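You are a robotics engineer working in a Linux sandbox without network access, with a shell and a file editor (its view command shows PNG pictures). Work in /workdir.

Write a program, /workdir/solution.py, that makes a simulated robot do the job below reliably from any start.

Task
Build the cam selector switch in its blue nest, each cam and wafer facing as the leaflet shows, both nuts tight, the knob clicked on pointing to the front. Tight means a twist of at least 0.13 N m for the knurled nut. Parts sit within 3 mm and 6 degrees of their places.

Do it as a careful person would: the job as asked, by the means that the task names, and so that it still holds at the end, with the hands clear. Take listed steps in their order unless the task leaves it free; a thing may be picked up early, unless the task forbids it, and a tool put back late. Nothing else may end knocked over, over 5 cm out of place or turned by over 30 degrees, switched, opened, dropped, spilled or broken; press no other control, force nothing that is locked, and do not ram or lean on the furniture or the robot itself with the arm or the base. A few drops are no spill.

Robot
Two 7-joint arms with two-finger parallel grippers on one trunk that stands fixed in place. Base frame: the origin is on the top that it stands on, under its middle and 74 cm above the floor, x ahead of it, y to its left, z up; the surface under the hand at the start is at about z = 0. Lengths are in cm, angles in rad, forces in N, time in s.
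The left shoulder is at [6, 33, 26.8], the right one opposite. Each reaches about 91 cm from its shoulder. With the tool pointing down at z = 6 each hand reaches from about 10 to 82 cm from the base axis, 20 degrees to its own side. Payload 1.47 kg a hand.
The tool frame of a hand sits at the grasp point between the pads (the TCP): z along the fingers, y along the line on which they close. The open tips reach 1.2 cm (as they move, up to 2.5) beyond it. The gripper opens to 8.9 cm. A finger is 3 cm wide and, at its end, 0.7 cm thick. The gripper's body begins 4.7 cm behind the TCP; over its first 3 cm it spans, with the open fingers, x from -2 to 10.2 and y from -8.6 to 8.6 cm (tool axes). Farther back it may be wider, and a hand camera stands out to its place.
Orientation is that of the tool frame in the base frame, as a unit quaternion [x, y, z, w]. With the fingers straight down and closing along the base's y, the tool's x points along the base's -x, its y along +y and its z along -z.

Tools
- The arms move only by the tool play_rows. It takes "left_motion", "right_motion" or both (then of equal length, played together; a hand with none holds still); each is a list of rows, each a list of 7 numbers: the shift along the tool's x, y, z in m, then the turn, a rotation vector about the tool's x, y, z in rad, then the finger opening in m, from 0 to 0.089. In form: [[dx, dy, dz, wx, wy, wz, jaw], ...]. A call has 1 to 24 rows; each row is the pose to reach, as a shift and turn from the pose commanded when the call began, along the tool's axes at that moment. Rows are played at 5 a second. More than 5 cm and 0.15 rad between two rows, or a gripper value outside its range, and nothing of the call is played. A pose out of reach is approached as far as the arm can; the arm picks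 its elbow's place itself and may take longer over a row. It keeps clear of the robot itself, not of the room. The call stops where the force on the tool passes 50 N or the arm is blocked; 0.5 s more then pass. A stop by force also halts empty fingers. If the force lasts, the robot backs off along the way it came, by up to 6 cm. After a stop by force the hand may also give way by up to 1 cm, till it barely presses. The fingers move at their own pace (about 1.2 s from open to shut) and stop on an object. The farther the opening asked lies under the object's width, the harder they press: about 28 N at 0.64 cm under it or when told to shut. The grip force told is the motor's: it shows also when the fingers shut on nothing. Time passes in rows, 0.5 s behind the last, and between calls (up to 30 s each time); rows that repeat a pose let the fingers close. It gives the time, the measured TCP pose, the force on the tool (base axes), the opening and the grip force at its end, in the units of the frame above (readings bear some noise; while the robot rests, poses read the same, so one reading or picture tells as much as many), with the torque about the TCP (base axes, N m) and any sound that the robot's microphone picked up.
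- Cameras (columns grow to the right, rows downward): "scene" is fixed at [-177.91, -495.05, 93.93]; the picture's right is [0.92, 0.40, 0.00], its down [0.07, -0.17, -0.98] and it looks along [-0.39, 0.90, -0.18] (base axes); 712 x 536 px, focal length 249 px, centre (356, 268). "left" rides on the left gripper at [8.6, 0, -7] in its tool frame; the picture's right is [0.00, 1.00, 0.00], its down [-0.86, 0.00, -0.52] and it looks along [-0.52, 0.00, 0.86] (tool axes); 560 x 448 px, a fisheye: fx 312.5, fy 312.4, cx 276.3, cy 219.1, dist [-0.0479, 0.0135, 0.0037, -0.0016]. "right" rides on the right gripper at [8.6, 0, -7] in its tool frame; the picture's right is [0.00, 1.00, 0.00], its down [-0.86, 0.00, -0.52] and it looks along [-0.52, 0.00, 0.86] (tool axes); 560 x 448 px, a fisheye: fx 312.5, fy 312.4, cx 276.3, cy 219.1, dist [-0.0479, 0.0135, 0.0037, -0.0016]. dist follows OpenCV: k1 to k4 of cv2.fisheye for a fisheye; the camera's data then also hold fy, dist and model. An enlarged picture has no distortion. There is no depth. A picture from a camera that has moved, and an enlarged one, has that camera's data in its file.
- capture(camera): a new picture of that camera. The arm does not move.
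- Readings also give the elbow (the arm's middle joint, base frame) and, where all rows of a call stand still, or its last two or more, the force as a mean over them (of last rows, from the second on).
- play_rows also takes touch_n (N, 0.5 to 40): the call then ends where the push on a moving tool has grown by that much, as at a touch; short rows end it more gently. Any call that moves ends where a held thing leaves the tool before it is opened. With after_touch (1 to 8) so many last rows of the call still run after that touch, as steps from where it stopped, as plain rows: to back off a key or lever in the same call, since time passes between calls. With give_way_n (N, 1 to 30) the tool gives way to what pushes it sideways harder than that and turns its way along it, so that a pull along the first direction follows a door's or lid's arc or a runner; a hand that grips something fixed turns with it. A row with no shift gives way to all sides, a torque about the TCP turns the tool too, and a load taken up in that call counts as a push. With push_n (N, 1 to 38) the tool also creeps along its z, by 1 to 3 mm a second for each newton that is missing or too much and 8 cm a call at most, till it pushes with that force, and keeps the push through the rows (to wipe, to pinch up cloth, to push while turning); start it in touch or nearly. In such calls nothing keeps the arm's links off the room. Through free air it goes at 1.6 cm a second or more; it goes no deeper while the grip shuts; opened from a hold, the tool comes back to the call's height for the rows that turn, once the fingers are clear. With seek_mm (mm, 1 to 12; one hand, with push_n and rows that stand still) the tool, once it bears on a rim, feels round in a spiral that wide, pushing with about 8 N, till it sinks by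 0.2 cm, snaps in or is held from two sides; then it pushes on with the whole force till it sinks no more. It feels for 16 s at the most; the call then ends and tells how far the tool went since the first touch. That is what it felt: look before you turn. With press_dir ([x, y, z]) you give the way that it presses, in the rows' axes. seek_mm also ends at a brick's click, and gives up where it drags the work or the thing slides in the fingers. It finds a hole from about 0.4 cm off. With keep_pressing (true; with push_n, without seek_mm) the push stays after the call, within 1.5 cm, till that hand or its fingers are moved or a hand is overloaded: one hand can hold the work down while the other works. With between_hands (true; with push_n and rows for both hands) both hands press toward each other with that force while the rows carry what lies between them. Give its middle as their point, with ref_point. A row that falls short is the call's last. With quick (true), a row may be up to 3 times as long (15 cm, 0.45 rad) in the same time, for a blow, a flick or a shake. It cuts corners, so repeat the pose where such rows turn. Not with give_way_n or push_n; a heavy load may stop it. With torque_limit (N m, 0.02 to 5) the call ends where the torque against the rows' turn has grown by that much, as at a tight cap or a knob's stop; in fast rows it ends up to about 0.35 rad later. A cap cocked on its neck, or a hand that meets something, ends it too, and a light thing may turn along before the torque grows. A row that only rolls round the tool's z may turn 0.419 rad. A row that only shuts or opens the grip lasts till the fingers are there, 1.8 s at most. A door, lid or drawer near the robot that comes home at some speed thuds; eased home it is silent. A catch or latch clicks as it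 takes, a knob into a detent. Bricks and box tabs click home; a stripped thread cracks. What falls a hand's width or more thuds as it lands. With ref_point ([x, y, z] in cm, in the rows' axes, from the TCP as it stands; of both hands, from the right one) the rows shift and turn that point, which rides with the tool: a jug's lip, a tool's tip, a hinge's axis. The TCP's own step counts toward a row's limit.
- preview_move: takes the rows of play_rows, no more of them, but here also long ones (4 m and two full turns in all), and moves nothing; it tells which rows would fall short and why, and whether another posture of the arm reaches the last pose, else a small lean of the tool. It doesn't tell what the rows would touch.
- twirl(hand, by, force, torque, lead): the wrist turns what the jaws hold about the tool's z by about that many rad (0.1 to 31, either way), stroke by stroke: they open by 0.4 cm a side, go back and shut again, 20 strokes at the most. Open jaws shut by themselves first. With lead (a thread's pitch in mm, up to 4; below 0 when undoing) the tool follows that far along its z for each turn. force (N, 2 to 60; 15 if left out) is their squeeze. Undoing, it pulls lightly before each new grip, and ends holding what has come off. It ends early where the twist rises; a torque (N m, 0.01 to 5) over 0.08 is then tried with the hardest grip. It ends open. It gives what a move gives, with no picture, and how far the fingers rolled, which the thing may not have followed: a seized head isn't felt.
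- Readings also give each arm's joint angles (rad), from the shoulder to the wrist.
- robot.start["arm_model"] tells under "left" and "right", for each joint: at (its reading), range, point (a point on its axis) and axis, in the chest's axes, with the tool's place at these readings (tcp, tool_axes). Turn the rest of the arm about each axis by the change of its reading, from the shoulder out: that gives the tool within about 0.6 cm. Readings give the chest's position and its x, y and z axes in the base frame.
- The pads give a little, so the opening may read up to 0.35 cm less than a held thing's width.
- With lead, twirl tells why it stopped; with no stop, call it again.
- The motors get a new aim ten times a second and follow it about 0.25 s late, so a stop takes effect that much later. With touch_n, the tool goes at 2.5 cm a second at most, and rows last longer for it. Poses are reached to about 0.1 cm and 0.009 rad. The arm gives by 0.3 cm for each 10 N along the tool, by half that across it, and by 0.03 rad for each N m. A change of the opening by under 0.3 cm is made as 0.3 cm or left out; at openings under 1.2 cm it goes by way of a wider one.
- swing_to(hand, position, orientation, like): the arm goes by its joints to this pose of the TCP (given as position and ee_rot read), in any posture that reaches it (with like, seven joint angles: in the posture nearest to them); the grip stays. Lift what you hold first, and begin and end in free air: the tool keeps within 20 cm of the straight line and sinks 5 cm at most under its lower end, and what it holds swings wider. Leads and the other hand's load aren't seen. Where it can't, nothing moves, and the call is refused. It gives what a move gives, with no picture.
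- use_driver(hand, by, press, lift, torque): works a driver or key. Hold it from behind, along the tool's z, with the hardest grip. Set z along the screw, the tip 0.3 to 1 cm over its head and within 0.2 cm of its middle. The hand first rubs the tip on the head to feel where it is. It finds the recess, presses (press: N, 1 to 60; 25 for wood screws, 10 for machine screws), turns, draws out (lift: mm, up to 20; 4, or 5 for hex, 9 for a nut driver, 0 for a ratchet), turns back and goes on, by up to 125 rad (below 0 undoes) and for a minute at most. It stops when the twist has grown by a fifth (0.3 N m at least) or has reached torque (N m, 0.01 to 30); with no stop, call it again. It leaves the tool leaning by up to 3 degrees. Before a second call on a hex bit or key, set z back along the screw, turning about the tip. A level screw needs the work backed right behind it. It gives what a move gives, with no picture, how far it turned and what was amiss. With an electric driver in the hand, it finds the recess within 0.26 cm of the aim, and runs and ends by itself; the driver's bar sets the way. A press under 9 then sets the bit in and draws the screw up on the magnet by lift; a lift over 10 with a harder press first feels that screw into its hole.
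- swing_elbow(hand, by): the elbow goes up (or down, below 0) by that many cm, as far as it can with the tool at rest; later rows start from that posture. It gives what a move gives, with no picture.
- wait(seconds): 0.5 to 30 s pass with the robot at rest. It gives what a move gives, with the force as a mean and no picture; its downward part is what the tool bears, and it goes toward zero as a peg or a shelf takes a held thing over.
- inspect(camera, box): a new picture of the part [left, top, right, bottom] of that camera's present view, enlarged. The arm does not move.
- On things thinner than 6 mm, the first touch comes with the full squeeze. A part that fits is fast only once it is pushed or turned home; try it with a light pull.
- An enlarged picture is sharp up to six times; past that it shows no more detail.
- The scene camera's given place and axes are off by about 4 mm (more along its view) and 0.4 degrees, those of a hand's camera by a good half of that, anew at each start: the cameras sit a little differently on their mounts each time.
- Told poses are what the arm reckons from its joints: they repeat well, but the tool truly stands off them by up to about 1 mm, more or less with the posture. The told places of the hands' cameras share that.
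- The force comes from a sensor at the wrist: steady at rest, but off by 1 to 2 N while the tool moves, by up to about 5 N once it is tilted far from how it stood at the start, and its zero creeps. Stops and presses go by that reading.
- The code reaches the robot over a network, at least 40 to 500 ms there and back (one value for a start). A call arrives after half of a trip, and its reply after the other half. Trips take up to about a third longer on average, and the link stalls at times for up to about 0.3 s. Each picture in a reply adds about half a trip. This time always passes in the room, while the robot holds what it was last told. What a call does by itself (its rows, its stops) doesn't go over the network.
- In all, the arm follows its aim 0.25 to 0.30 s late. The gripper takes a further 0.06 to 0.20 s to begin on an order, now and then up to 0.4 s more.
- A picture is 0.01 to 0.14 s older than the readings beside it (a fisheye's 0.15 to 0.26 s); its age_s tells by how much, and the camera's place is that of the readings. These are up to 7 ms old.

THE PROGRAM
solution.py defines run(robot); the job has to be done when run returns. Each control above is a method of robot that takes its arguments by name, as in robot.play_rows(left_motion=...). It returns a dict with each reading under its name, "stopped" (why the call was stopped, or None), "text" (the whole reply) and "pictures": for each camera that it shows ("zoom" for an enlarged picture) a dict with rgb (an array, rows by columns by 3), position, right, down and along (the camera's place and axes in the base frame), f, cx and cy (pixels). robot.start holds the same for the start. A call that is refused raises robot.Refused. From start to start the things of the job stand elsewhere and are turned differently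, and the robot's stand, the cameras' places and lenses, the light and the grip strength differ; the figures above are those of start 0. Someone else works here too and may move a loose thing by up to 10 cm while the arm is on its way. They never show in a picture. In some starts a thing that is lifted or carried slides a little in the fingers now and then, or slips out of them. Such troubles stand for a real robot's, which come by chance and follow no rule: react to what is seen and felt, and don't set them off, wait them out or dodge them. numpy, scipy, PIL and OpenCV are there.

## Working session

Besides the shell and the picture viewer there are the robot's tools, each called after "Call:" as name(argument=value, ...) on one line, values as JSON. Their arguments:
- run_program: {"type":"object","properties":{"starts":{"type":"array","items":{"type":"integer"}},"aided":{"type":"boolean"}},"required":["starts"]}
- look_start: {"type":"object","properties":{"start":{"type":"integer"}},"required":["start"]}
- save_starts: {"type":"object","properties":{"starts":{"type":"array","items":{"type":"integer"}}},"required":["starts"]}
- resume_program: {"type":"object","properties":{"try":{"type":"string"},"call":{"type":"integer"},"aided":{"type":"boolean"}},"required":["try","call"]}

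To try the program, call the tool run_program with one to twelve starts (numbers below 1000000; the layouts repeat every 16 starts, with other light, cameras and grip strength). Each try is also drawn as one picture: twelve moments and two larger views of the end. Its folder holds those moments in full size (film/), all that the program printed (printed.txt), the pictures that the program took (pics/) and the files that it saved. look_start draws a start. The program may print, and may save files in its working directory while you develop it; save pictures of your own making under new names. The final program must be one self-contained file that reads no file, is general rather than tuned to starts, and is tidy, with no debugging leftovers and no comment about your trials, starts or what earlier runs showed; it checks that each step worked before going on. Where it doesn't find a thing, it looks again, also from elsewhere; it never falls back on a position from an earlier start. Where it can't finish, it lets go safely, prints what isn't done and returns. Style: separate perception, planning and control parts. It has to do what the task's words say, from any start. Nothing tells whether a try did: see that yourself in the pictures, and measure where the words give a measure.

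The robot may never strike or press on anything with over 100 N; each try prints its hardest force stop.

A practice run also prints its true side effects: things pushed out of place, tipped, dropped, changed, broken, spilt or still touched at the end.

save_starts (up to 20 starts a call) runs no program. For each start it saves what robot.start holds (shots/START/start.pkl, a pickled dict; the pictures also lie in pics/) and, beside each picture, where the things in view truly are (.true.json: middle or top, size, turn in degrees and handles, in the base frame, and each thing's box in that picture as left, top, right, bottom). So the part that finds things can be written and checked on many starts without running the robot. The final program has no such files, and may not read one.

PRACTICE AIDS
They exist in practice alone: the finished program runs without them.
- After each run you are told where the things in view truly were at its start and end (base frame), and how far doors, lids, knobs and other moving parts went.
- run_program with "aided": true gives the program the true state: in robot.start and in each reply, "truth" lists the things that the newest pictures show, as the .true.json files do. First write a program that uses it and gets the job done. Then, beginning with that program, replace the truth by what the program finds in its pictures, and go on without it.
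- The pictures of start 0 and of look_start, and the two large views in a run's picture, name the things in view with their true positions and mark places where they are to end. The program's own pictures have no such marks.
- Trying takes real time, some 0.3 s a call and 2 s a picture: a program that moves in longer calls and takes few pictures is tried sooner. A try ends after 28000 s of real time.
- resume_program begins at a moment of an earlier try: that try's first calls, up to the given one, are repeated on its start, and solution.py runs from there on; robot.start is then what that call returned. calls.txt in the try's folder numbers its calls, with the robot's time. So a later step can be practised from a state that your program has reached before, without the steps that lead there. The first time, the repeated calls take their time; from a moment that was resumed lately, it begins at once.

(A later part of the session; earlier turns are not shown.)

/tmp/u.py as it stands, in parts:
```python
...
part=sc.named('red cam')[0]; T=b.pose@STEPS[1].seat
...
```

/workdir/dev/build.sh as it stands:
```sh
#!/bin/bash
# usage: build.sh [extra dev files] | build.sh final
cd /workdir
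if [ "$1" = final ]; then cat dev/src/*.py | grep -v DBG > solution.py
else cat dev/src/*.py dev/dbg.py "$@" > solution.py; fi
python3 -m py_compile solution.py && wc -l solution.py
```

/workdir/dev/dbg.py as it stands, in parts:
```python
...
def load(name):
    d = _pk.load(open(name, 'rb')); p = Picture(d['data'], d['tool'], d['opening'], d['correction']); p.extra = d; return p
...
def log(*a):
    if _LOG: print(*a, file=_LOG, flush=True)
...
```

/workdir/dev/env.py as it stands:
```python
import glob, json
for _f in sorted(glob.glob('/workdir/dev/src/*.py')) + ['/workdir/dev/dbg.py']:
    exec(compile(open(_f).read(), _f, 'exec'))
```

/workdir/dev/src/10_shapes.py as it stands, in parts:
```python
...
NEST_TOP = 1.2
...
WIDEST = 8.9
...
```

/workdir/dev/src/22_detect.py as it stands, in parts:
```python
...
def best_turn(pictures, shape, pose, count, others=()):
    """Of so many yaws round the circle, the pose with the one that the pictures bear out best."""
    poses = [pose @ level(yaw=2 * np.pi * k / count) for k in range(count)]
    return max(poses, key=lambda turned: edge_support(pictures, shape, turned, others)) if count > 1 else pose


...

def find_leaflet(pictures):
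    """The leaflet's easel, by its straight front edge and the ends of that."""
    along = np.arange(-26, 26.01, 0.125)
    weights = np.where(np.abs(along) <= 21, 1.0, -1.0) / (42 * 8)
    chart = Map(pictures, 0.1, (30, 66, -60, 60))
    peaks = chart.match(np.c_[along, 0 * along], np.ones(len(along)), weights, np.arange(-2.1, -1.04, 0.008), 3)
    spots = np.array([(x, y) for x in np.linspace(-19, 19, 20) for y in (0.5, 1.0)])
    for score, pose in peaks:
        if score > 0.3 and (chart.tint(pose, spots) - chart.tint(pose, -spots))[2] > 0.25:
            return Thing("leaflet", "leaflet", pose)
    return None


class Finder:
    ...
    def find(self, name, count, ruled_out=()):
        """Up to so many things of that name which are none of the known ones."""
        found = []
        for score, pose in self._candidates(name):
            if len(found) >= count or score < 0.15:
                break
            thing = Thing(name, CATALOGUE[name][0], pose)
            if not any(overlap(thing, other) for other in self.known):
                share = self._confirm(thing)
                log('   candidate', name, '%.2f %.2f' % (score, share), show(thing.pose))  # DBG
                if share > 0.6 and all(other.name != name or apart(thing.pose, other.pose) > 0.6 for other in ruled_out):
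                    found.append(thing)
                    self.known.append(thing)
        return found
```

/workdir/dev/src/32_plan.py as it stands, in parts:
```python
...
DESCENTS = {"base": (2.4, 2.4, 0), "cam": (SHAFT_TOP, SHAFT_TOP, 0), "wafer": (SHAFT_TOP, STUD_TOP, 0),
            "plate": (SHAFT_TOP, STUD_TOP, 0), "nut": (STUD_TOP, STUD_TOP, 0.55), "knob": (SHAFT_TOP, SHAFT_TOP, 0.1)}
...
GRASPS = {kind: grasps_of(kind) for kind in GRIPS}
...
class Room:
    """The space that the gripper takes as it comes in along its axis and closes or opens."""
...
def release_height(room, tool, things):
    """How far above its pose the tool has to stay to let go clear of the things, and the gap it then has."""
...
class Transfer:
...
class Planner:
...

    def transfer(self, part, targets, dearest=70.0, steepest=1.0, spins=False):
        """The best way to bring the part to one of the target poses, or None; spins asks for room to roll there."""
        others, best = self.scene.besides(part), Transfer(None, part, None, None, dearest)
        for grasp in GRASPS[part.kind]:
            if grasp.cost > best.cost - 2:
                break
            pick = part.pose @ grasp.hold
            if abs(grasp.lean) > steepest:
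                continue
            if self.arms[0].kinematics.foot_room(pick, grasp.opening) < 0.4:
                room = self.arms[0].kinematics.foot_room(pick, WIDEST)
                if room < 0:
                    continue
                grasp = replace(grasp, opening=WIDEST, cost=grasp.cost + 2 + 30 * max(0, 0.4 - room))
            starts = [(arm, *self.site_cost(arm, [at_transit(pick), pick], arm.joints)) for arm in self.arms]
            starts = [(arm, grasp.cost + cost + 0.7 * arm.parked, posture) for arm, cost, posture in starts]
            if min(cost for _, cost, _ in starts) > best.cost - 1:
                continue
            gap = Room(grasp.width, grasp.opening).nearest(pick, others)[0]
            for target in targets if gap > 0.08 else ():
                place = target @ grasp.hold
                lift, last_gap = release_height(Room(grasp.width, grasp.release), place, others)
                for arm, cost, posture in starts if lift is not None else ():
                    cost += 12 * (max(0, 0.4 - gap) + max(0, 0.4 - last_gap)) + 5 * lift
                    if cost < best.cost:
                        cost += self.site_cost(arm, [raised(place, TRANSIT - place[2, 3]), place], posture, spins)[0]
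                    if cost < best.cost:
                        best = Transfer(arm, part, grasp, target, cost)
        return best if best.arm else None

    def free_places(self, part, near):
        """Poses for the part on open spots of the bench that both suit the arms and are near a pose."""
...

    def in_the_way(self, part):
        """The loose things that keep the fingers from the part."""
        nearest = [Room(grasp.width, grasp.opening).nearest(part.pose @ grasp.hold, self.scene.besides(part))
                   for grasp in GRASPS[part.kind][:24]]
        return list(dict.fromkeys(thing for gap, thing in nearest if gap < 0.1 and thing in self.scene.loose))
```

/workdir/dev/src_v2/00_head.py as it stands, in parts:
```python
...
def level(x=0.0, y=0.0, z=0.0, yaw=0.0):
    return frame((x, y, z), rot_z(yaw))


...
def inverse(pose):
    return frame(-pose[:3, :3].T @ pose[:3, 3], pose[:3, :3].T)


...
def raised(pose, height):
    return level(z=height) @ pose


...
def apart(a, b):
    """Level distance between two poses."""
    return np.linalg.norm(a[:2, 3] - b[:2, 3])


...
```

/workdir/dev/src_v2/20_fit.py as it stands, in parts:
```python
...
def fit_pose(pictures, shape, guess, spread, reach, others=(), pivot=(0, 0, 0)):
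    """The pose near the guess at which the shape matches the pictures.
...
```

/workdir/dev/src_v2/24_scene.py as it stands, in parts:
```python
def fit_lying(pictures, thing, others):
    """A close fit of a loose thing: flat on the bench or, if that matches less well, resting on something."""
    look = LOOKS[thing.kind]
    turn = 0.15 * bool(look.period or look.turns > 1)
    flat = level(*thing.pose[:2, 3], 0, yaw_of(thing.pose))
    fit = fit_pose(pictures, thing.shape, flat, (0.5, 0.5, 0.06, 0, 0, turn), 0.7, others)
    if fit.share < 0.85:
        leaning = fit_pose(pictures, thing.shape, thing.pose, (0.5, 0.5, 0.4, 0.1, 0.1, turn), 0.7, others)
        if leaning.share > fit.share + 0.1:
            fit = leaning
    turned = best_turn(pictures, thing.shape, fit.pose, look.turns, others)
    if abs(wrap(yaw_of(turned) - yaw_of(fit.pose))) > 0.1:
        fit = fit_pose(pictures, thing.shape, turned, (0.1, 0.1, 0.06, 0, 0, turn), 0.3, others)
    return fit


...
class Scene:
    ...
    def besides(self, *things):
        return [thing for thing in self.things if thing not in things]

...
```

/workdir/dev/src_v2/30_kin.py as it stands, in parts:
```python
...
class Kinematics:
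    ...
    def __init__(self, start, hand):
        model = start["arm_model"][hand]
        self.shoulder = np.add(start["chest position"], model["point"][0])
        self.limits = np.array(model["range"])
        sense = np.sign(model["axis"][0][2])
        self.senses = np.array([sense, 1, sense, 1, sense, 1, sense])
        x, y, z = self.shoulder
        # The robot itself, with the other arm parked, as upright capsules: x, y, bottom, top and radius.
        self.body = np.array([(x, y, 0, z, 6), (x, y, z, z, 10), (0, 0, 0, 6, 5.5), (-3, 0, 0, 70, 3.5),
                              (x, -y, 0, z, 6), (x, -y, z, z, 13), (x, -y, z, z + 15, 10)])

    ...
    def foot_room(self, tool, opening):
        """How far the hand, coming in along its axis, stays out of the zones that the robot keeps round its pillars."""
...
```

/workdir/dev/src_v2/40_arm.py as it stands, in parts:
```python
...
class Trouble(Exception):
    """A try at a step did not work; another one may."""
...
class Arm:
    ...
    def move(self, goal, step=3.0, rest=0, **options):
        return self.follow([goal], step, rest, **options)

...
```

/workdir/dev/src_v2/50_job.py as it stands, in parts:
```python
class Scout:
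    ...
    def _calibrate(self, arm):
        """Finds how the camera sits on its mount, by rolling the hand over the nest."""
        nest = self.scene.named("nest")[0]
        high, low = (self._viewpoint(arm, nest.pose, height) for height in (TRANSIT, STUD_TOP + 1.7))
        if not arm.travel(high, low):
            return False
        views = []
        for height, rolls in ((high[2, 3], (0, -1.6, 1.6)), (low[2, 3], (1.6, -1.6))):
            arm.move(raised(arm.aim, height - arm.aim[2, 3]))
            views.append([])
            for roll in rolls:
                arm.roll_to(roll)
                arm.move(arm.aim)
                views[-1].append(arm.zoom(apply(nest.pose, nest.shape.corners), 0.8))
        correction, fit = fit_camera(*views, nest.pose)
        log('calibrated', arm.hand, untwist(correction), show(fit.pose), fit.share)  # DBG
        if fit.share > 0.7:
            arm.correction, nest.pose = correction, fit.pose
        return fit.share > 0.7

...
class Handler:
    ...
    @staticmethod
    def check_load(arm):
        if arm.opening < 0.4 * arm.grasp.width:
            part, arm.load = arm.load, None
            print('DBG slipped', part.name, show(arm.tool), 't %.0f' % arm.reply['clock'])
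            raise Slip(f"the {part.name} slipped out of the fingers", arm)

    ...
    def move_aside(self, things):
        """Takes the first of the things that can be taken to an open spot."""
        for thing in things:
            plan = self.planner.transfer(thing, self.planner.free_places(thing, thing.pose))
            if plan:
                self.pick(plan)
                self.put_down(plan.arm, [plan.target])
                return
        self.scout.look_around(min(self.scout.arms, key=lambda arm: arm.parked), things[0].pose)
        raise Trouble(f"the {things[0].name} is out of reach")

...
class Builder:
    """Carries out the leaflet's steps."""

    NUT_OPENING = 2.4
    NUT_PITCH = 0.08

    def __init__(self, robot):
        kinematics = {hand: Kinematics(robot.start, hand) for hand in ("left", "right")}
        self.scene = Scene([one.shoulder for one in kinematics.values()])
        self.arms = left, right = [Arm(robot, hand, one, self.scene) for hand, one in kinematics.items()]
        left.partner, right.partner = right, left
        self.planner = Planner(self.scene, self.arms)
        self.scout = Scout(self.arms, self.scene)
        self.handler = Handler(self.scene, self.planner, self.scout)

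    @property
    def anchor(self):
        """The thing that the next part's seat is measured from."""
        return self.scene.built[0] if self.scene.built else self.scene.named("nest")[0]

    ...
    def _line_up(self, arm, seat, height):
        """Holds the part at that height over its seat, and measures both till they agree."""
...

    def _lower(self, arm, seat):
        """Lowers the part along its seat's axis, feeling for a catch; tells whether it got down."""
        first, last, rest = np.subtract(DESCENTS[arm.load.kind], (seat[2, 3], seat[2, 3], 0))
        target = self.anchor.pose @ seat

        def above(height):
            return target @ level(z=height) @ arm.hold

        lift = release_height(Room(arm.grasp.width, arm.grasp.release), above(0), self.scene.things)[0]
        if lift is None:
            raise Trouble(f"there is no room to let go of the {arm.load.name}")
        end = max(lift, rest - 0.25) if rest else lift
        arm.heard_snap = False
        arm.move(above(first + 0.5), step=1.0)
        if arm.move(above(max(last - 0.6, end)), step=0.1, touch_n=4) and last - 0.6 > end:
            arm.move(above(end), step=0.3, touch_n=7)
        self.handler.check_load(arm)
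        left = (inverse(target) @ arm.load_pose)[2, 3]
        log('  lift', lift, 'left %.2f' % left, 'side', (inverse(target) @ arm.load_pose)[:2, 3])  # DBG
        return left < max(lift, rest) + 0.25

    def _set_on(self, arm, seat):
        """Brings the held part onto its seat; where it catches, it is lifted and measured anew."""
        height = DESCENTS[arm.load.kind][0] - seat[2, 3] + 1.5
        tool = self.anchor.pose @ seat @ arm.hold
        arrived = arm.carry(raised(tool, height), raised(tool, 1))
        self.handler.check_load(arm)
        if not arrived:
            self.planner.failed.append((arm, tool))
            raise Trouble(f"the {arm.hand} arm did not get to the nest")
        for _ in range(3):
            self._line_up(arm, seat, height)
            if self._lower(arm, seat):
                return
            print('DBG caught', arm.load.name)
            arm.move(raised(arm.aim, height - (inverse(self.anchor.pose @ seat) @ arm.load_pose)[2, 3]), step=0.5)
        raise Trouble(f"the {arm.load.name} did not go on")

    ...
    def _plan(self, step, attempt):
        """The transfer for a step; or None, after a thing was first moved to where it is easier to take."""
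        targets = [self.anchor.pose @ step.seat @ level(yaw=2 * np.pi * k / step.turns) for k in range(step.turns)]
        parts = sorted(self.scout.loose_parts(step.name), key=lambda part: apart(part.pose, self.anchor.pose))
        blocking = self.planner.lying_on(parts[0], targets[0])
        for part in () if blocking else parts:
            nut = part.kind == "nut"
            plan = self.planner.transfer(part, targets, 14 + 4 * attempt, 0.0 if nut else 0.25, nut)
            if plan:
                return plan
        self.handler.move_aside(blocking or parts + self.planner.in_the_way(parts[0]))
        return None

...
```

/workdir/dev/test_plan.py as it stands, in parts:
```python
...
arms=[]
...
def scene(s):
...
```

```bash
cd /workdir; grep -l "def fit_lying" dev/src/*; cat > dev/sub.py <<'E'
import glob
def sub(a,b):
    hits=[p for p in glob.glob('/workdir/dev/src/*.py') if a in open(p).read()]
    assert len(hits)==1,(a[:80],hits)
    s=open(hits[0]).read(); assert s.count(a)==1,(a[:80],s.count(a)); open(hits[0],'w').write(s.replace(a,b))
def between(a,b,new):
    """replace from the start of a up to (not including) b"""
    hits=[p for p in glob.glob('/workdir/dev/src/*.py') if a in open(p).read()]
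    assert len(hits)==1,(a[:80],hits)
    s=open(hits[0]).read(); assert s.count(a)==1,(a[:80],s.count(a)); i=s.index(a); j=s.index(b,i) if b else len(s)
    open(hits[0],'w').write(s[:i]+new+s[j:])
E
python3 - <<'E'
exec(open('/workdir/dev/sub.py').read())
between('    fit = fit_pose(pictures, thing.shape, flat, (0.5, 0.5, 0.06','    turned = best_turn(','''    fit = fit_pose(pictures, thing.shape, flat, (0.5, 0.5, 0.03, 0, 0, turn), 0.7, others)
    if fit.share < 0.9:
        propped = max((fit_pose(pictures, thing.shape, guess, (0.5, 0.5, 0.4, 0.1, 0.1, turn), 0.7, others)
                       for guess in (thing.pose, raised(flat, NEST_TOP))), key=lambda fit: fit.share)
        if propped.share > fit.share + 0.08:
            fit = propped
''')
sub('''all(other.name != name or apart(thing.pose, other.pose) > 0.6 for other in ruled_out):''','''not any(same_place(thing, other) for other in ruled_out):''')
sub('''def find_leaflet(pictures):''','''def same_place(thing, other):
    return thing.name == other.name and np.linalg.norm((thing.pose - other.pose)[:3, 2:]) < 0.5


def find_leaflet(pictures):''')
sub('(x, -y, z, z, 13)','(x, -y, z, z, 14.5)')
between('    def transfer(self, part','            starts = [(arm, *self.site_cost','''    def _grasps(self, part, steepest):
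        """The part's grasps, the cheapest first; at a pillar the fingers open wider to stay out of its zone."""
        found = []
        for grasp in GRASPS[part.kind]:
            for opening in (grasp.opening, 6.0, 7.5, WIDEST):
                if opening >= grasp.opening and abs(grasp.lean) <= steepest:
                    room = self.arms[0].kinematics.foot_room(part.pose @ grasp.hold, opening)
                    cost = grasp.cost + 0.3 * (opening - grasp.opening) + 30 * max(0, 0.5 - room)
                    found += [replace(grasp, opening=opening, cost=cost)] * int(room > 0)
                    if room > 0.5:
                        break
        return sorted(found, key=lambda grasp: grasp.cost)

    def transfer(self, part, targets, dearest=70.0, steepest=1.0, spins=False, ignored=()):
        """The best way to bring the part to one of the target poses, or None; spins asks for room to roll there."""
        others, best = self.scene.besides(part, *ignored), Transfer(None, part, None, None, dearest)
        for grasp in self._grasps(part, steepest):
            if grasp.cost > best.cost - 2:
                break
            pick = part.pose @ grasp.hold
''')
between('    def in_the_way(self, part):',None,'''    def relocation(self, part):
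        """The transfer of the part to an open spot, or first that of a neighbour which keeps the fingers from it."""
        places = self.free_places(part, part.pose)
        plan = self.transfer(part, places)
        unhindered = self.transfer(part, places, plan.cost - 8 if plan else 70.0, ignored=self.scene.loose)
        if unhindered:
            grasp = unhindered.grasp
            _, nearest = Room(grasp.width, grasp.opening).nearest(part.pose @ grasp.hold, self.scene.besides(part))
            if nearest in self.scene.loose:
                return self.transfer(nearest, self.free_places(nearest, nearest.pose)) or plan
        return plan


''')
sub('self.planner.transfer(thing, self.planner.free_places(thing, thing.pose))','self.planner.relocation(thing)')
sub('blocking or parts + self.planner.in_the_way(parts[0]))','blocking or parts)')
sub('''    def check_load(arm):
        if arm.opening''','''    def check_load(arm):
        if "left the tool" in (arm.stopped or ""):
            arm.move(arm.aim, rest=8)
        if arm.opening''')
between('    def _lower(self, arm, seat):','    def _set_on(','''    def _lower(self, arm, seat, spread):
        """Lowers the part along its seat's axis; where it catches, tries that far aside. Tells whether it got down."""
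        left, last, rest = np.subtract(DESCENTS[arm.load.kind], (seat[2, 3], seat[2, 3], 0))
        target = self.anchor.pose @ seat
        lift = release_height(Room(arm.grasp.width, arm.grasp.release), target @ arm.hold, self.scene.things)[0]
        if lift is None:
            raise Trouble(f"there is no room to let go of the {arm.load.name}")
        end = max(lift, rest - 0.25) if rest else lift
        arm.heard_snap = False
        for nudge in self.NUDGES * spread:
            tool = target @ arm.hold @ level(*nudge)
            arm.move(raised(tool, left + 0.5), step=1.0)
            if arm.move(raised(tool, max(min(last, left) - 0.6, end)), step=0.1, touch_n=4) and last - 0.6 > end:
                arm.move(raised(tool, end), step=0.3, touch_n=7)
            self.handler.check_load(arm)
            left = (inverse(target) @ arm.load_pose)[2, 3]
            log('  lift', lift, 'left %.2f' % left, 'side', (inverse(target) @ arm.load_pose)[:2, 3], 'nudge', nudge)  # DBG
            if left < max(lift, rest) + 0.25:
                return True
            print('DBG caught', arm.load.name, '%.2f' % left, nudge)
        return False

''')
between('''        for _ in range(3):
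            self._line_up(arm, seat, height)''','            arm.move(raised(arm.aim, height - ','''        for spread in (0.09, 0.16):
            self._line_up(arm, seat, height)
            if self._lower(arm, seat, spread):
                return
''')
sub('''    NUT_PITCH = 0.08
''','''    NUT_PITCH = 0.08
    # Shifts in the tool frame to try after a catch; first along x, where its camera judges least well.
    NUDGES = np.array([(0, 0), (-1, 0), (1, 0), (0, 0.7), (0, -0.7)])
''')
E
git diff --no-index --stat dev/src_v2 dev/src | tail -8
(OMP_NUM_THREADS=1 python3 dev/test_plan.py 0 1 2 3 4 5 6 7 > /tmp/p1.txt 2>&1 &); OMP_NUM_THREADS=1 python3 dev/test_plan.py 8 9 10 11 12 13 14 15 > /tmp/p2.txt 2>&1; while pgrep -f test_plan.py >/dev/null; do sleep 2; done; cat /tmp/p1.txt /tmp/p2.txt
```

```text
dev/src/24_scene.py
start 0
  wafer      RELOCATE wafer right cost 8.4 lean 0.3 gcost 7.0 yaw 180 lift 0.0 gap 0.45  0.9s [15.4 20.3]
  blue cam   RELOCATE blue cam left cost 13.3 lean 0.5 gcost 11.9 yaw -30 lift 0.0 gap 0.45  1.9s [ 19.  -31.5]
start 1
  red cam    RELOCATE red cam left cost 6.0 lean 0.2 gcost 4.8 yaw -158 lift 0.0 gap 0.45  4.9s [ 20.9 -24.1]
  blue cam   RELOCATE blue cam right cost 13.1 lean 0.5 gcost 11.9 yaw -173 lift 0.0 gap 0.45  3.1s [ 13.7 -45. ]
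  nut        RELOCATE nut left cost 7.7 lean -0.2 gcost 5.6 yaw 60 lift 0.0 gap 0.60  1.3s [ 26.9 -34.9]
start 2
  red cam    RELOCATE red cam left cost 25.9 lean 0.5 gcost 16.9 yaw -90 lift 0.0 gap 0.45  1.4s [ 14.8 -32. ]
  blue cam   RELOCATE blue cam right cost 15.1 lean 0.6 gcost 13.7 yaw -173 lift 0.0 gap 0.45  2.1s [ 16.6 -38.2]
  wafer       right cost 13.1 lean 0.1 gcost 8.8 yaw -90 lift 0.0 gap 0.40  0.5s [19.5 19.9]
  green cam  RELOCATE green cam right cost 11.7 lean -0.4 gcost 9.8 yaw 22 lift 0.0 gap 0.45  2.9s [ 19.7 -43.7]
start 3
  red cam    RELOCATE red cam left cost 19.1 lean 0.5 gcost 15.9 yaw -90 lift 0.0 gap 0.45  1.2s [ 14.2 -27.9]
  blue cam   RELOCATE blue cam right cost 26.5 lean 0.6 gcost 19.2 yaw 90 lift 0.0 gap 0.45  1.4s [ 14.9 -35.9]
  wafer      RELOCATE wafer right cost 12.4 lean 0.2 gcost 9.6 yaw 90 lift 0.0 gap 0.45  1.2s [13.3 18.6]
  green cam  RELOCATE green cam right cost 11.3 lean 0.4 gcost 9.8 yaw 22 lift 0.0 gap 0.45  3.5s [ 22.4 -39.3]
  nut        RELOCATE nut left cost 7.0 lean 0.2 gcost 5.6 yaw 180 lift 0.0 gap 0.60  1.3s [ 21.7 -24.2]
start 4
  red cam    RELOCATE red cam right cost 36.9 lean 0.6 gcost 28.4 yaw 60 lift 0.0 gap 0.45  1.6s [ 15.2 -34.6]
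  blue cam    right cost 11.4 lean -0.2 gcost 5.6 yaw 150 lift 0.0 gap 0.20  5.9s [ 20.5 -49. ]
  wafer       right cost 11.1 lean 0.1 gcost 8.8 yaw -90 lift 0.0 gap 0.40  0.4s [22.5 24.5]
  green cam  RELOCATE green cam left cost 13.0 lean 0.3 gcost 11.1 yaw 90 lift 0.0 gap 0.45  3.4s [ 20.  -32.5]
  plate      RELOCATE plate right cost 13.6 lean 0.4 gcost 12.0 yaw 75 lift 0.0 gap 0.72  12.8s [ 27.4 -26.1]
start 5
  red cam    RELOCATE red cam left cost 17.4 lean 0.5 gcost 15.9 yaw -90 lift 0.0 gap 0.45  1.5s [ 15.7 -30.1]
  blue cam   RELOCATE blue cam left cost 13.1 lean 0.5 gcost 11.9 yaw -7 lift 0.0 gap 0.45  2.2s [ 11.9 -24. ]
  wafer      RELOCATE wafer left cost 11.1 lean 0.3 gcost 7.0 yaw 0 lift 0.0 gap 0.45  1.1s [26.5 37.2]
start 6
  red cam    RELOCATE red cam left cost 36.2 lean 0.6 gcost 33.5 yaw -60 lift 0.0 gap 0.45  1.8s [  8.5 -25.2]
  wafer      RELOCATE wafer right cost 8.4 lean 0.3 gcost 7.0 yaw 180 lift 0.0 gap 0.45  0.8s [12.3 20. ]
  blue cam   RELOCATE blue cam right cost 14.0 lean 0.5 gcost 11.9 yaw -158 lift 0.0 gap 0.45  3.7s [ 19.5 -38. ]
  wafer       right cost 11.6 lean 0.1 gcost 8.8 yaw -90 lift 0.0 gap 0.40  0.4s [24.5 31.6]
  green cam  RELOCATE green cam left cost 15.7 lean -0.2 gcost 12.5 yaw 90 lift 0.0 gap 0.45  11.6s [ 20.5 -19.3]
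  knob       RELOCATE knob right cost 7.0 lean 0.4 gcost 6.4 yaw -99 lift 0.0 gap 0.85  2.6s [ 16.3 -47.7]
start 7
  red cam    RELOCATE red cam right cost 12.6 lean -0.4 gcost 9.8 yaw 22 lift 0.0 gap 0.45  3.5s [ 18.8 -43.1]
start 8
  base       RELOCATE base right cost 9.0 lean -0.5 gcost 7.9 yaw 0 lift 0.0 gap 7.82  1.7s [ 10. -18.]
  red cam    RELOCATE red cam right cost 14.5 lean 0.6 gcost 13.7 yaw -158 lift 0.0 gap 0.45  2.7s [ 16.6 -38.7]
  blue cam    right cost 10.3 lean 0.2 gcost 5.6 yaw -150 lift 0.0 gap 0.20  7.6s [ 22.3 -49.5]
  nut         right cost 9.7 lean 0.0 gcost 0.8 yaw -60 lift 0.0 gap 0.35  12.7s [ 33.3 -35.8]
start 9
  red cam    RELOCATE red cam left cost 9.6 lean 0.3 gcost 7.1 yaw -30 lift 0.0 gap 0.45  3.4s [ 12.8 -19.5]
  wafer      RELOCATE wafer right cost 13.4 lean 0.4 gcost 9.3 yaw 180 lift 0.0 gap 0.45  1.2s [18.9 23.5]
  wafer      RELOCATE wafer right cost 15.5 lean 0.6 gcost 13.5 yaw 180 lift 0.0 gap 0.45  1.1s [22.  39.3]
start 10
  base        right cost 13.4 lean 0.2 gcost 7.8 yaw -90 lift 0.0 gap 7.47  0.7s [ 8.8 16. ]
  wafer      RELOCATE wafer left cost 15.2 lean 0.5 gcost 11.7 yaw 0 lift 0.0 gap 0.45  1.1s [21.4 38.5]
start 11
  red cam    RELOCATE red cam right cost 15.3 lean 0.6 gcost 13.7 yaw -158 lift 0.0 gap 0.45  3.6s [ 19.6 -35.1]
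  plate       left cost 12.4 lean 0.2 gcost 8.1 yaw 105 lift 0.0 gap 0.31  1.2s [ 14.4 -17. ]
start 12
  blue cam   RELOCATE blue cam right cost 15.5 lean 0.6 gcost 13.7 yaw -158 lift 0.0 gap 0.45  2.7s [ 18.2 -38.4]
  wafer      RELOCATE wafer left cost 11.1 lean 0.3 gcost 7.0 yaw 180 lift 0.0 gap 0.45  0.9s [22.1 40.5]
start 13
  red cam    RELOCATE red cam left cost 12.5 lean 0.3 gcost 7.1 yaw -150 lift 0.0 gap 0.45  2.7s [ 18.4 -27.7]
  blue cam   RELOCATE blue cam right cost 21.3 lean 0.6 gcost 17.7 yaw -90 lift 0.0 gap 0.45  1.5s [ 16.2 -35.8]
  wafer       left cost 13.1 lean 0.2 gcost 6.2 yaw 180 lift 0.0 gap 0.40  0.4s [23.9 42.1]
start 14
  red cam    RELOCATE red cam right cost 18.7 lean 0.6 gcost 13.7 yaw -150 lift 0.0 gap 0.45  1.6s [ 15.9 -29.7]
  wafer       right cost 13.2 lean 0.2 gcost 9.6 yaw -90 lift 0.0 gap 0.20  0.5s [18.  19.9]
  blue cam   RELOCATE blue cam right cost 13.3 lean 0.5 gcost 11.9 yaw -150 lift 0.0 gap 0.45  3.6s [ 18.4 -41.3]
  green cam  RELOCATE green cam left cost 11.4 lean 0.3 gcost 7.1 yaw 150 lift 0.0 gap 0.45  3.1s [ 20.2 -36.2]
  wafer      RELOCATE wafer right cost 16.2 lean 0.6 gcost 13.7 yaw 180 lift 0.0 gap 0.45  1.3s [23.  36.2]
start 15
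  red cam    RELOCATE red cam left cost 5.9 lean 0.1 gcost 2.4 yaw 172 lift 0.0 gap 0.45  7.3s [ 16.8 -18.5]
  blue cam    left cost 11.0 lean -0.2 gcost 5.6 yaw 150 lift 0.0 gap 0.20  2.7s [ 26.3 -34.7]
  wafer      RELOCATE wafer right cost 11.3 lean 0.4 gcost 9.3 yaw 180 lift 0.0 gap 0.45  1.0s [20.2 26.8]bash: git: command not found
```

```bash
cd /workdir; grep -H -E "slipped (base|red|yel|blue|green|wafer|plate|nut|knob)" runs/0{1,2}*/printed.txt | cut -c6-150; dev/build.sh
```

```text
015_start9/printed.txt:DBG slipped base [11.360 -8.180 20.030 | yaw 171.17 tilt -0.01 -0.11] stopped in row 3 (left hand): the held thing left th
020_start32/printed.txt:DBG slipped knob [36.230 -14.620 20.020 | yaw -53.03 tilt -6.84 9.78] t 798
021_start33/printed.txt:DBG slipped blue cam [27.730 -48.420 4.060 | yaw 153.16 tilt 24.19 -12.17] t 324
021_start33/printed.txt:DBG slipped knob [34.920 -30.900 6.490 | yaw -42.92 tilt 0.30 -0.49] t 959
021_start41/printed.txt:DBG slipped knob [26.890 16.580 6.150 | yaw -0.80 tilt 0.35 0.23] t 940
026_start49/printed.txt:DBG slipped knob [34.720 -33.180 6.220 | yaw 131.69 tilt -0.72 0.07] t 797
026_start52/printed.txt:DBG slipped plate [28.190 -27.370 8.020 | yaw 125.06 tilt 6.54 -11.36] t 898
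026_start54/printed.txt:DBG slipped yellow cam [26.720 -20.010 9.680 | yaw -126.92 tilt 3.33 4.61] t 348
026_start54/printed.txt:DBG slipped wafer [27.130 16.490 5.020 | yaw -175.75 tilt 5.71 0.44] t 556
026_start54/printed.txt:DBG slipped plate [15.400 -6.470 11.740 | yaw -173.23 tilt -0.11 -0.01] t 767
026_start55/printed.txt:DBG slipped wafer [17.980 4.440 5.670 | yaw -91.13 tilt 0.33 0.16] t 282
026_start55/printed.txt:DBG slipped wafer [38.390 3.890 5.970 | yaw -108.80 tilt -0.03 -0.16] t 623
026_start56/printed.txt:DBG slipped wafer [28.790 5.220 5.710 | yaw 50.82 tilt 0.00 0.00] t 294
026_start56/printed.txt:DBG slipped wafer [27.010 5.960 5.700 | yaw 99.24 tilt 0.25 -0.06] t 415
026_start57/printed.txt:DBG slipped wafer [40.490 28.520 5.680 | yaw -41.58 tilt 0.19 0.17] t 386
1916 solution.py
```

Call:
run_program(starts=[61,62,63,64,66,68,70,74])

```text
start 61: the program ran to its end; ended at 891 s after 574 calls; force stops 0; side effects: none; picture: runs/027_start61/film.png
truly, at the start (base frame, cm): oven thermostat middle [31.4, 13.9, 5.1], turned 33.0 degrees; red switch cam middle [19.1, -28.0, 0.5], turned -40.0 degrees; contact wafer middle [10.2, 15.2, 0.5], turned -114.0 degrees; yellow switch cam middle [37.8, -24.8, 0.5], turned -6.0 degrees; contact wafer middle [34.5, 26.0, 0.5], turned -129.0 degrees; blue switch cam middle [16.6, -36.1, 0.5], turned -95.0 degrees; contact wafer middle [24.3, 41.8, 0.5], turned 64.0 degrees; green switch cam middle [31.3, -22.3, 0.5], turned 54.0 degrees; contact wafer middle [39.7, 38.3, 0.5], turned 118.0 degrees; selector front plate middle [18.6, -7.3, 0.7], turned 14.0 degrees; knurled nut middle [37.6, -13.7, 0.6], turned 58.0 degrees; knurled nut middle [42.7, -14.7, 0.6], turned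 -77.0 degrees; selector knob middle [28.5, -44.4, 1.0], turned 122.0 degrees; selector switch leaflet middle [59.7, 2.0, 13.3], turned -86.0 degrees
truly, at the end (base frame, cm): oven thermostat middle [30.7, -3.0, 6.3], turned -92.0 degrees; contact wafer middle [30.0, -2.9, 4.6], turned -92.0 degrees; yellow switch cam middle [30.5, -2.6, 5.7], turned 88.0 degrees; contact wafer middle [30.0, -2.9, 5.7], turned -92.0 degrees; blue switch cam middle [30.8, -3.0, 6.7], turned -2.0 degrees; contact wafer middle [30.0, -3.0, 7.9], turned -92.0 degrees; green switch cam middle [30.5, -3.3, 7.8], turned -92.0 degrees; contact wafer middle [30.0, -2.9, 6.8], turned -92.0 degrees; selector front plate middle [30.5, -3.0, 9.2], turned 88.0 degrees; knurled nut middle [30.6, 0.3, 9.3], turned 121.0 degrees; knurled nut middle [30.4, -6.3, 9.3], turned 171.0 degrees; selector knob middle [30.5, -3.0, 11.1], turned -96.0 degrees
DBG base seated 146 s
DBG red cam seated 210 s
DBG wafer seated 263 s
DBG yellow cam seated 297 s
DBG wafer seated 333 s
DBG blue cam seated 391 s
DBG wafer seated 435 s
DBG green cam seated 467 s
DBG wafer seated 506 s
DBG slipped plate [20.060 -6.770 14.620 | yaw 22.84 tilt 0.11 0.02] t 526
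Trying again: the plate slipped out of the fingers.
DBG plate seated 568 s
DBG tight 35 [0.17 0.18 0.19 0.19]
DBG nut seated 716 s
DBG tight 4 [0.14 0.18 0.21 0.22]
DBG nut seated 829 s
DBG pressed [-7.  -8.8 24.2] True
DBG knob seated 885 s
The switch is built.

start 62: the program ran to its end; ended at 1031 s after 606 calls; force stops 0; side effects: none; picture: runs/027_start62/film.png
truly, at the start (base frame, cm): oven thermostat middle [16.5, 5.5, 5.1], turned -144.0 degrees; red switch cam middle [16.5, -29.9, 0.5], turned -35.0 degrees; contact wafer middle [17.6, 19.8, 0.5], turned -106.0 degrees; yellow switch cam middle [29.7, -39.4, 0.5], turned 73.0 degrees; contact wafer middle [33.7, 15.4, 0.5], turned -87.0 degrees; blue switch cam middle [18.3, -41.6, 0.5], turned -92.0 degrees; contact wafer middle [22.5, 35.9, 0.5], turned -83.0 degrees; green switch cam middle [20.3, -35.9, 0.5], turned 49.0 degrees; contact wafer middle [34.5, 34.3, 0.5], turned -59.0 degrees; selector front plate middle [36.0, -29.0, 0.7], turned -3.0 degrees; knurled nut middle [38.4, -18.1, 0.6], turned -59.0 degrees; knurled nut middle [24.2, -18.2, 0.6], turned -62.0 degrees; selector knob middle [26.9, -45.6, 1.0], turned 81.0 degrees; selector switch leaflet middle [53.2, -7.8, 13.3], turned -85.0 degrees
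truly, at the end (base frame, cm): oven thermostat middle [25.7, -8.0, 6.3], turned -92.0 degrees; contact wafer middle [25.0, -7.9, 5.7], turned -92.0 degrees; contact wafer middle [25.0, -8.0, 4.6], turned -92.0 degrees; contact wafer middle [25.0, -8.0, 7.9], turned -92.0 degrees; contact wafer middle [25.0, -7.9, 6.8], turned -92.0 degrees; selector front plate middle [25.6, -8.0, 9.2], turned 88.0 degrees; knurled nut middle [25.4, -11.3, 9.3], turned 5.0 degrees; knurled nut middle [25.6, -4.7, 9.3], turned -78.0 degrees; selector knob middle [25.5, -8.0, 11.1], turned -92.0 degrees
DBG base seated 156 s
DBG red cam seated 226 s
DBG wafer seated 265 s
DBG yellow cam seated 312 s
DBG wafer seated 352 s
DBG blue cam seated 424 s
DBG wafer seated 471 s
DBG green cam seated 546 s
DBG wafer seated 615 s
DBG plate seated 652 s
Trying again: the fingers did not get round the nut.
DBG twists 14 [0.02 0.02 0.02 0.02]
DBG tight 8 [0.16 0.16 0.19 0.2 ]
DBG nut seated 828 s
DBG tight 15 [0.18 0.18 0.19 0.2 ]
DBG nut seated 965 s
DBG pressed [-3.3 -3.9 15. ] True
DBG knob seated 1024 s
The switch is built.

start 63: the program ran to its end; ended at 997 s after 644 calls; force stops 0; side effects: none; picture: runs/027_start63/film.png
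truly, at the start (base frame, cm): oven thermostat middle [28.0, 10.7, 5.1], turned -66.0 degrees; red switch cam middle [17.3, -18.1, 0.5], turned 57.0 degrees; contact wafer middle [17.1, 14.7, 0.5], turned -106.0 degrees; yellow switch cam middle [42.1, -21.5, 0.5], turned -86.0 degrees; contact wafer middle [31.9, 26.2, 0.5], turned -96.0 degrees; blue switch cam middle [26.7, -35.0, 0.5], turned -99.0 degrees; contact wafer middle [19.5, 27.0, 0.5], turned -85.0 degrees; green switch cam middle [31.1, -22.0, 0.5], turned 79.0 degrees; contact wafer middle [52.0, 28.0, 0.5], turned -90.0 degrees; selector front plate middle [17.0, -11.1, 0.7], turned 177.0 degrees; knurled nut middle [44.4, -5.7, 0.6], turned 173.0 degrees; knurled nut middle [36.7, -21.8, 0.6], turned -99.0 degrees; selector knob middle [23.5, -48.4, 1.0], turned 96.0 degrees; selector switch leaflet middle [59.0, -0.9, 13.3], turned -92.0 degrees
truly, at the end (base frame, cm): oven thermostat middle [30.7, -3.0, 6.3], turned -92.0 degrees; red switch cam middle [30.2, -3.0, 4.6], turned 177.0 degrees; contact wafer middle [30.0, -2.9, 4.6], turned -92.0 degrees; yellow switch cam middle [30.5, -2.6, 5.7], turned 88.0 degrees; contact wafer middle [30.0, -2.9, 5.7], turned -92.0 degrees; blue switch cam middle [30.9, -3.0, 6.7], turned -2.0 degrees; contact wafer middle [30.0, -3.0, 7.9], turned -92.0 degrees; contact wafer middle [30.0, -2.9, 6.8], turned -92.0 degrees; selector front plate middle [30.5, -3.0, 9.2], turned -93.0 degrees; knurled nut middle [30.6, 0.3, 9.3], turned -114.0 degrees; knurled nut middle [30.4, -6.3, 9.3], turned 142.0 degrees; selector knob middle [30.5, -3.0, 11.1], turned -83.0 degrees
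DBG base seated 141 s
DBG slipped red cam [25.000 -22.670 6.070 | yaw -131.90 tilt 3.92 4.13] t 167
Trying again: the red cam slipped out of the fingers.
DBG red cam seated 242 s
DBG slipped wafer [23.140 6.270 12.260 | yaw -99.13 tilt -1.96 -11.41] t 270
Trying again: the wafer slipped out of the fingers.
DBG slid wafer [ 0.004 -0.009 -0.396 -0.001 -0.004  0.001] 0.99
DBG wafer seated 316 s
DBG yellow cam seated 353 s
DBG slipped wafer [31.480 13.410 6.080 | yaw -93.40 tilt -0.01 -0.32] t 372
Trying again: the wafer slipped out of the fingers.
DBG wafer seated 416 s
DBG blue cam seated 462 s
DBG slipped wafer [35.280 10.000 9.170 | yaw -90.16 tilt -0.16 0.00] t 482
Trying again: the wafer slipped out of the fingers.
Trying again: the wafer is not where it was seen.
DBG wafer seated 547 s
DBG green cam seated 580 s
DBG slipped wafer [30.520 -2.990 13.010 | yaw -90.32 tilt -0.08 -0.08] t 643
DBG wafer seated 646 s
DBG plate seated 688 s
DBG tight 5 [0.13 0.16 0.2  0.23]
DBG nut seated 801 s
DBG tight 23 [0.18 0.18 0.19 0.2 ]
DBG nut seated 935 s
DBG pressed [-4.4 -7.2 20.4] True
DBG knob seated 990 s
The switch is built.

start 64: the program ran to its end; ended at 938 s after 620 calls; force stops 0; side effects: none; picture: runs/027_start64/film.png
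truly, at the start (base frame, cm): oven thermostat middle [14.8, -2.4, 5.1], turned -31.0 degrees; red switch cam middle [31.9, -17.7, 0.5], turned 26.0 degrees; contact wafer middle [15.1, 20.1, 0.5], turned -85.0 degrees; yellow switch cam middle [35.0, -32.6, 0.5], turned -46.0 degrees; contact wafer middle [41.6, 20.5, 0.5], turned -60.0 degrees; blue switch cam middle [19.3, -32.1, 0.5], turned -85.0 degrees; contact wafer middle [25.4, 42.2, 0.5], turned -139.0 degrees; green switch cam middle [30.4, -26.4, 0.5], turned -168.0 degrees; contact wafer middle [44.8, 40.4, 0.5], turned -109.0 degrees; selector front plate middle [29.9, 13.3, 0.7], turned 180.0 degrees; knurled nut middle [21.5, -13.0, 0.6], turned -128.0 degrees; knurled nut middle [44.2, -19.5, 0.6], turned -96.0 degrees; selector knob middle [25.1, -43.4, 1.0], turned 48.0 degrees; selector switch leaflet middle [60.2, -8.8, 13.3], turned -90.0 degrees
truly, at the end (base frame, cm): oven thermostat middle [30.7, -3.0, 6.3], turned -92.0 degrees; contact wafer middle [30.0, -3.0, 5.7], turned -92.0 degrees; contact wafer middle [30.0, -3.0, 4.6], turned -92.0 degrees; contact wafer middle [30.0, -2.9, 6.8], turned -92.0 degrees; contact wafer middle [30.0, -2.9, 7.9], turned -92.0 degrees; selector front plate middle [30.6, -3.0, 9.2], turned 88.0 degrees; knurled nut middle [30.6, 0.3, 9.3], turned -30.0 degrees; knurled nut middle [30.4, -6.3, 9.3], turned -39.0 degrees; selector knob middle [30.5, -3.0, 11.1], turned -94.0 degrees
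DBG slipped base [23.960 -2.870 13.810 | yaw 145.34 tilt 0.03 0.11] t 138
Trying again: the base slipped out of the fingers.
DBG base seated 178 s
DBG red cam seated 217 s
DBG wafer seated 253 s
DBG slipped yellow cam [31.500 -9.820 15.740 | yaw -151.04 tilt 0.08 0.14] t 278
Trying again: the yellow cam slipped out of the fingers.
DBG yellow cam seated 318 s
DBG wafer seated 355 s
Trying again: the blue cam is not where it was seen.
DBG blue cam seated 441 s
DBG wafer seated 482 s
DBG green cam seated 516 s
DBG wafer seated 552 s
DBG plate seated 585 s
DBG slipped nut [23.840 -9.430 14.250 | yaw 23.18 tilt -0.25 0.07] t 604
Trying again: the nut slipped out of the fingers.
DBG tight 10 [0.16 0.16 0.2  0.24]
DBG nut seated 734 s
DBG tight 30 [0.18 0.18 0.19 0.2 ]
DBG nut seated 876 s
DBG pressed [-6.9 -6.6 22.5] True
DBG knob seated 932 s
The switch is built.

start 66: the program ran to its end; ended at 593 s after 325 calls; force stops 1, the hardest at 50 N; side effects: none; picture: runs/027_start66/film.png
truly, at the start (base frame, cm): oven thermostat middle [30.6, -2.1, 5.1], turned 80.0 degrees; red switch cam middle [15.1, -32.4, 0.5], turned -84.0 degrees; contact wafer middle [13.4, 4.2, 0.5], turned -171.0 degrees; yellow switch cam middle [37.8, -41.3, 0.5], turned 5.0 degrees; contact wafer middle [32.7, 11.6, 0.5], turned -114.0 degrees; blue switch cam middle [17.0, -38.4, 0.5], turned -56.0 degrees; contact wafer middle [18.8, 19.9, 0.5], turned -107.0 degrees; green switch cam middle [19.9, -44.0, 0.5], turned -82.0 degrees; contact wafer middle [51.3, 22.1, 0.5], turned -49.0 degrees; selector front plate middle [14.4, -17.0, 0.7], turned -105.0 degrees; knurled nut middle [42.7, -26.8, 0.6], turned -58.0 degrees; knurled nut middle [35.9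, -33.6, 0.6], turned -64.0 degrees; selector knob middle [18.3, -62.0, 1.0], turned 64.0 degrees; selector switch leaflet middle [60.1, -24.7, 13.3], turned -92.0 degrees
truly, at the end (base frame, cm): oven thermostat middle [-1.6, -49.2, 5.1], turned 42.0 degrees; red switch cam middle [-1.2, -49.7, 3.4], turned -49.0 degrees; contact wafer middle [13.4, 4.2, 0.5], turned -171.0 degrees; yellow switch cam middle [37.8, -41.3, 0.5], turned 5.0 degrees; contact wafer middle [32.7, 11.6, 0.5], turned -114.0 degrees; blue switch cam middle [17.0, -38.4, 0.5], turned -56.0 degrees; contact wafer middle [18.8, 19.9, 0.5], turned -107.0 degrees; green switch cam middle [19.9, -44.0, 0.5], turned -82.0 degrees; contact wafer middle [51.3, 22.1, 0.5], turned -49.0 degrees; selector front plate middle [14.4, -17.0, 0.7], turned -105.0 degrees; knurled nut middle [42.7, -26.8, 0.6], turned -58.0 degrees; knurled nut middle [35.9, -33.6, 0.6], turned -64.0 degrees; selector knob middle [18.3, -62.0, 1.0], turned 64.0 degrees
DBG base seated 145 s
DBG slid red cam [-0.036  0.116 -0.046 -0.135  0.04  -0.084] 0.97
DBG slid red cam [-0.027  0.014 -0.043  0.004  0.01  -0.08 ] 1.00
Trying again: the red cam is not at its seat.
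Trying again: the red cam is not where it was seen.
Not finished: no red cam was found. Still to go on: red cam, wafer, yellow cam, wafer, blue cam, wafer, green cam, wafer, plate, nut, nut, knob.

start 68: the program ran to its end; ended at 880 s after 579 calls; force stops 0; side effects: none; picture: runs/027_start68/film.png
truly, at the start (base frame, cm): oven thermostat middle [18.5, -7.3, 5.1], turned 49.0 degrees; red switch cam middle [15.1, -34.3, 0.5], turned 107.0 degrees; contact wafer middle [19.0, 8.9, 0.5], turned 58.0 degrees; yellow switch cam middle [33.5, -54.6, 0.5], turned -5.0 degrees; contact wafer middle [41.7, 5.7, 0.5], turned -79.0 degrees; blue switch cam middle [20.3, -48.8, 0.5], turned 145.0 degrees; contact wafer middle [21.9, 24.6, 0.5], turned -114.0 degrees; green switch cam middle [19.8, -32.1, 0.5], turned 102.0 degrees; contact wafer middle [36.9, 27.6, 0.5], turned -62.0 degrees; selector front plate middle [27.4, -26.1, 1.9], turned 50.0 degrees; knurled nut middle [36.3, -29.0, 0.6], turned 74.0 degrees; knurled nut middle [30.5, -36.1, 0.6], turned 133.0 degrees; selector knob middle [23.8, -55.5, 1.0], turned -108.0 degrees; selector switch leaflet middle [56.4, -30.6, 13.3], turned -105.0 degrees
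truly, at the end (base frame, cm): oven thermostat middle [30.7, -18.0, 6.3], turned -92.0 degrees; red switch cam middle [30.2, -17.9, 4.6], turned 178.0 degrees; contact wafer middle [30.0, -17.9, 5.7], turned -92.0 degrees; yellow switch cam middle [30.5, -17.6, 5.7], turned 88.0 degrees; contact wafer middle [30.0, -18.0, 4.6], turned -92.0 degrees; blue switch cam middle [30.8, -18.0, 6.7], turned -2.0 degrees; contact wafer middle [30.0, -17.9, 6.8], turned -92.0 degrees; green switch cam middle [30.5, -18.4, 7.8], turned -92.0 degrees; contact wafer middle [30.0, -18.0, 7.9], turned -92.0 degrees; selector front plate middle [30.5, -18.0, 9.2], turned 88.0 degrees; knurled nut middle [30.6, -14.7, 9.3], turned 143.0 degrees; knurled nut middle [30.4, -21.3, 9.3], turned 113.0 degrees; selector knob middle [30.5, -18.0, 11.1], turned -92.0 degrees
DBG base seated 146 s
DBG slid red cam [ 0.193 -0.077  0.072  0.043  0.031  0.133] 1.00
DBG red cam seated 212 s
DBG wafer seated 248 s
DBG yellow cam seated 281 s
DBG wafer seated 319 s
DBG blue cam seated 361 s
DBG wafer seated 399 s
Trying again: the green cam is not where it was seen.
DBG green cam seated 483 s
DBG wafer seated 519 s
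DBG slid plate [-0.084 -0.095 -0.066 -0.126  0.092  0.011] 0.96
DBG plate seated 584 s
DBG tight 15 [0.17 0.17 0.2  0.21]
DBG nut seated 706 s
DBG tight 6 [0.17 0.17 0.2  0.2 ]
DBG nut seated 818 s
DBG high carry knob
DBG pressed [-8.8 -6.3 25.1] True
DBG knob seated 874 s
The switch is built.

start 70: the program ran to its end; ended at 940 s after 581 calls; force stops 0; side effects: none; picture: runs/027_start70/film.png
truly, at the start (base frame, cm): oven thermostat middle [27.5, 6.0, 5.1], turned -99.0 degrees; red switch cam middle [8.8, -25.2, 0.5], turned -56.0 degrees; contact wafer middle [12.1, 19.9, 0.5], turned -82.0 degrees; yellow switch cam middle [29.0, -41.5, 0.5], turned -95.0 degrees; contact wafer middle [26.2, 20.6, 0.5], turned -94.0 degrees; blue switch cam middle [19.5, -38.0, 0.5], turned -74.0 degrees; contact wafer middle [23.9, 31.4, 0.5], turned -83.0 degrees; green switch cam middle [21.0, -19.1, 0.5], turned -7.0 degrees; contact wafer middle [38.2, 33.7, 0.5], turned -62.0 degrees; selector front plate middle [11.3, -5.8, 0.7], turned 99.0 degrees; knurled nut middle [37.4, -10.1, 0.6], turned -76.0 degrees; knurled nut middle [33.2, -27.3, 0.6], turned -66.0 degrees; selector knob middle [16.2, -47.4, 1.0], turned -110.0 degrees; selector switch leaflet middle [52.7, -5.2, 13.3], turned -85.0 degrees
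truly, at the end (base frame, cm): oven thermostat middle [25.7, -8.0, 6.3], turned -92.0 degrees; red switch cam middle [25.2, -7.9, 4.6], turned 178.0 degrees; contact wafer middle [25.0, -7.9, 7.9], turned -92.0 degrees; yellow switch cam middle [25.5, -7.6, 5.7], turned 88.0 degrees; contact wafer middle [25.0, -8.0, 4.6], turned -92.0 degrees; blue switch cam middle [25.8, -8.0, 6.7], turned -2.0 degrees; contact wafer middle [25.0, -7.9, 5.7], turned -92.0 degrees; green switch cam middle [25.5, -8.3, 7.8], turned -92.0 degrees; contact wafer middle [25.0, -7.9, 6.8], turned -92.0 degrees; selector front plate middle [25.5, -8.0, 9.2], turned 88.0 degrees; knurled nut middle [25.6, -4.7, 9.3], turned 84.0 degrees; knurled nut middle [25.4, -11.3, 9.3], turned 3.0 degrees; selector knob middle [25.5, -8.0, 11.1], turned -93.0 degrees
DBG base seated 144 s
DBG slid red cam [ 0.34  -0.151  0.098 -0.031  0.022 -0.105] 1.00
DBG red cam seated 221 s
DBG wafer seated 259 s
DBG yellow cam seated 298 s
DBG wafer seated 337 s
DBG blue cam seated 401 s
DBG wafer seated 444 s
DBG green cam seated 523 s
DBG wafer seated 586 s
DBG plate seated 623 s
DBG tight 8 [0.18 0.18 0.19 0.22]
DBG nut seated 739 s
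DBG tight 10 [0.17 0.18 0.19 0.2 ]
DBG nut seated 858 s
DBG pressed [-10.4  -8.6  30.4] True
DBG knob seated 934 s
The switch is built.

start 74: the program ran to its end; ended at 1010 s after 540 calls; force stops 0; side effects: none; picture: runs/027_start74/film.png
truly, at the start (base frame, cm): oven thermostat middle [8.7, 15.8, 5.1], turned 163.0 degrees; contact wafer middle [20.9, 38.6, 0.5], turned -102.0 degrees; yellow switch cam middle [17.9, -16.7, 0.5], turned -117.0 degrees; contact wafer middle [34.4, 38.7, 0.5], turned 156.0 degrees; blue switch cam middle [25.2, -8.7, 0.5], turned -139.0 degrees; contact wafer middle [18.0, 55.3, 0.5], turned -100.0 degrees; green switch cam middle [43.2, -9.4, 0.5], turned 79.0 degrees; contact wafer middle [40.5, 60.2, 0.5], turned 94.0 degrees; selector front plate middle [41.8, 24.5, 0.7], turned -158.0 degrees; knurled nut middle [40.5, 9.4, 0.6], turned -54.0 degrees; knurled nut middle [35.8, 5.6, 0.6], turned -118.0 degrees; selector knob middle [29.1, -25.2, 1.0], turned -30.0 degrees; selector switch leaflet middle [60.7, 19.4, 13.3], turned -90.0 degrees
truly, at the end (base frame, cm): oven thermostat middle [30.7, 17.0, 6.3], turned -92.0 degrees; red switch cam middle [30.2, 17.0, 4.6], turned 178.0 degrees; contact wafer middle [30.0, 17.1, 7.9], turned -92.0 degrees; yellow switch cam middle [30.5, 17.3, 5.7], turned 88.0 degrees; contact wafer middle [30.0, 17.0, 4.6], turned -92.0 degrees; blue switch cam middle [30.8, 17.0, 6.7], turned -2.0 degrees; contact wafer middle [30.0, 17.0, 5.7], turned -92.0 degrees; green switch cam middle [30.5, 16.7, 7.8], turned -92.0 degrees; contact wafer middle [30.0, 17.1, 6.8], turned -92.0 degrees; selector front plate middle [30.5, 17.0, 9.2], turned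 88.0 degrees; knurled nut middle [30.4, 13.7, 9.3], turned -164.0 degrees; knurled nut middle [30.6, 20.3, 9.3], turned -43.0 degrees; selector knob middle [30.5, 17.0, 11.1], turned -89.0 degrees
DBG base seated 207 s
Trying again: the red cam is not where it was seen.
DBG red cam seated 288 s
DBG wafer seated 332 s
DBG yellow cam seated 374 s
DBG wafer seated 419 s
DBG blue cam seated 469 s
DBG wafer seated 521 s
DBG green cam seated 564 s
DBG wafer seated 635 s
DBG plate seated 675 s
DBG tight 9 [0.16 0.18 0.19 0.21]
DBG nut seated 808 s
DBG caught nut 0.97 [0. 0.]
DBG caught nut 1.03 [-0.09  0.  ]
DBG tight 4 [0.11 0.13 0.2  0.2 ]
DBG nut seated 944 s
DBG pressed [-8.3  8.6 28.1] True
DBG knob seated 1003 s
The switch is built.
```

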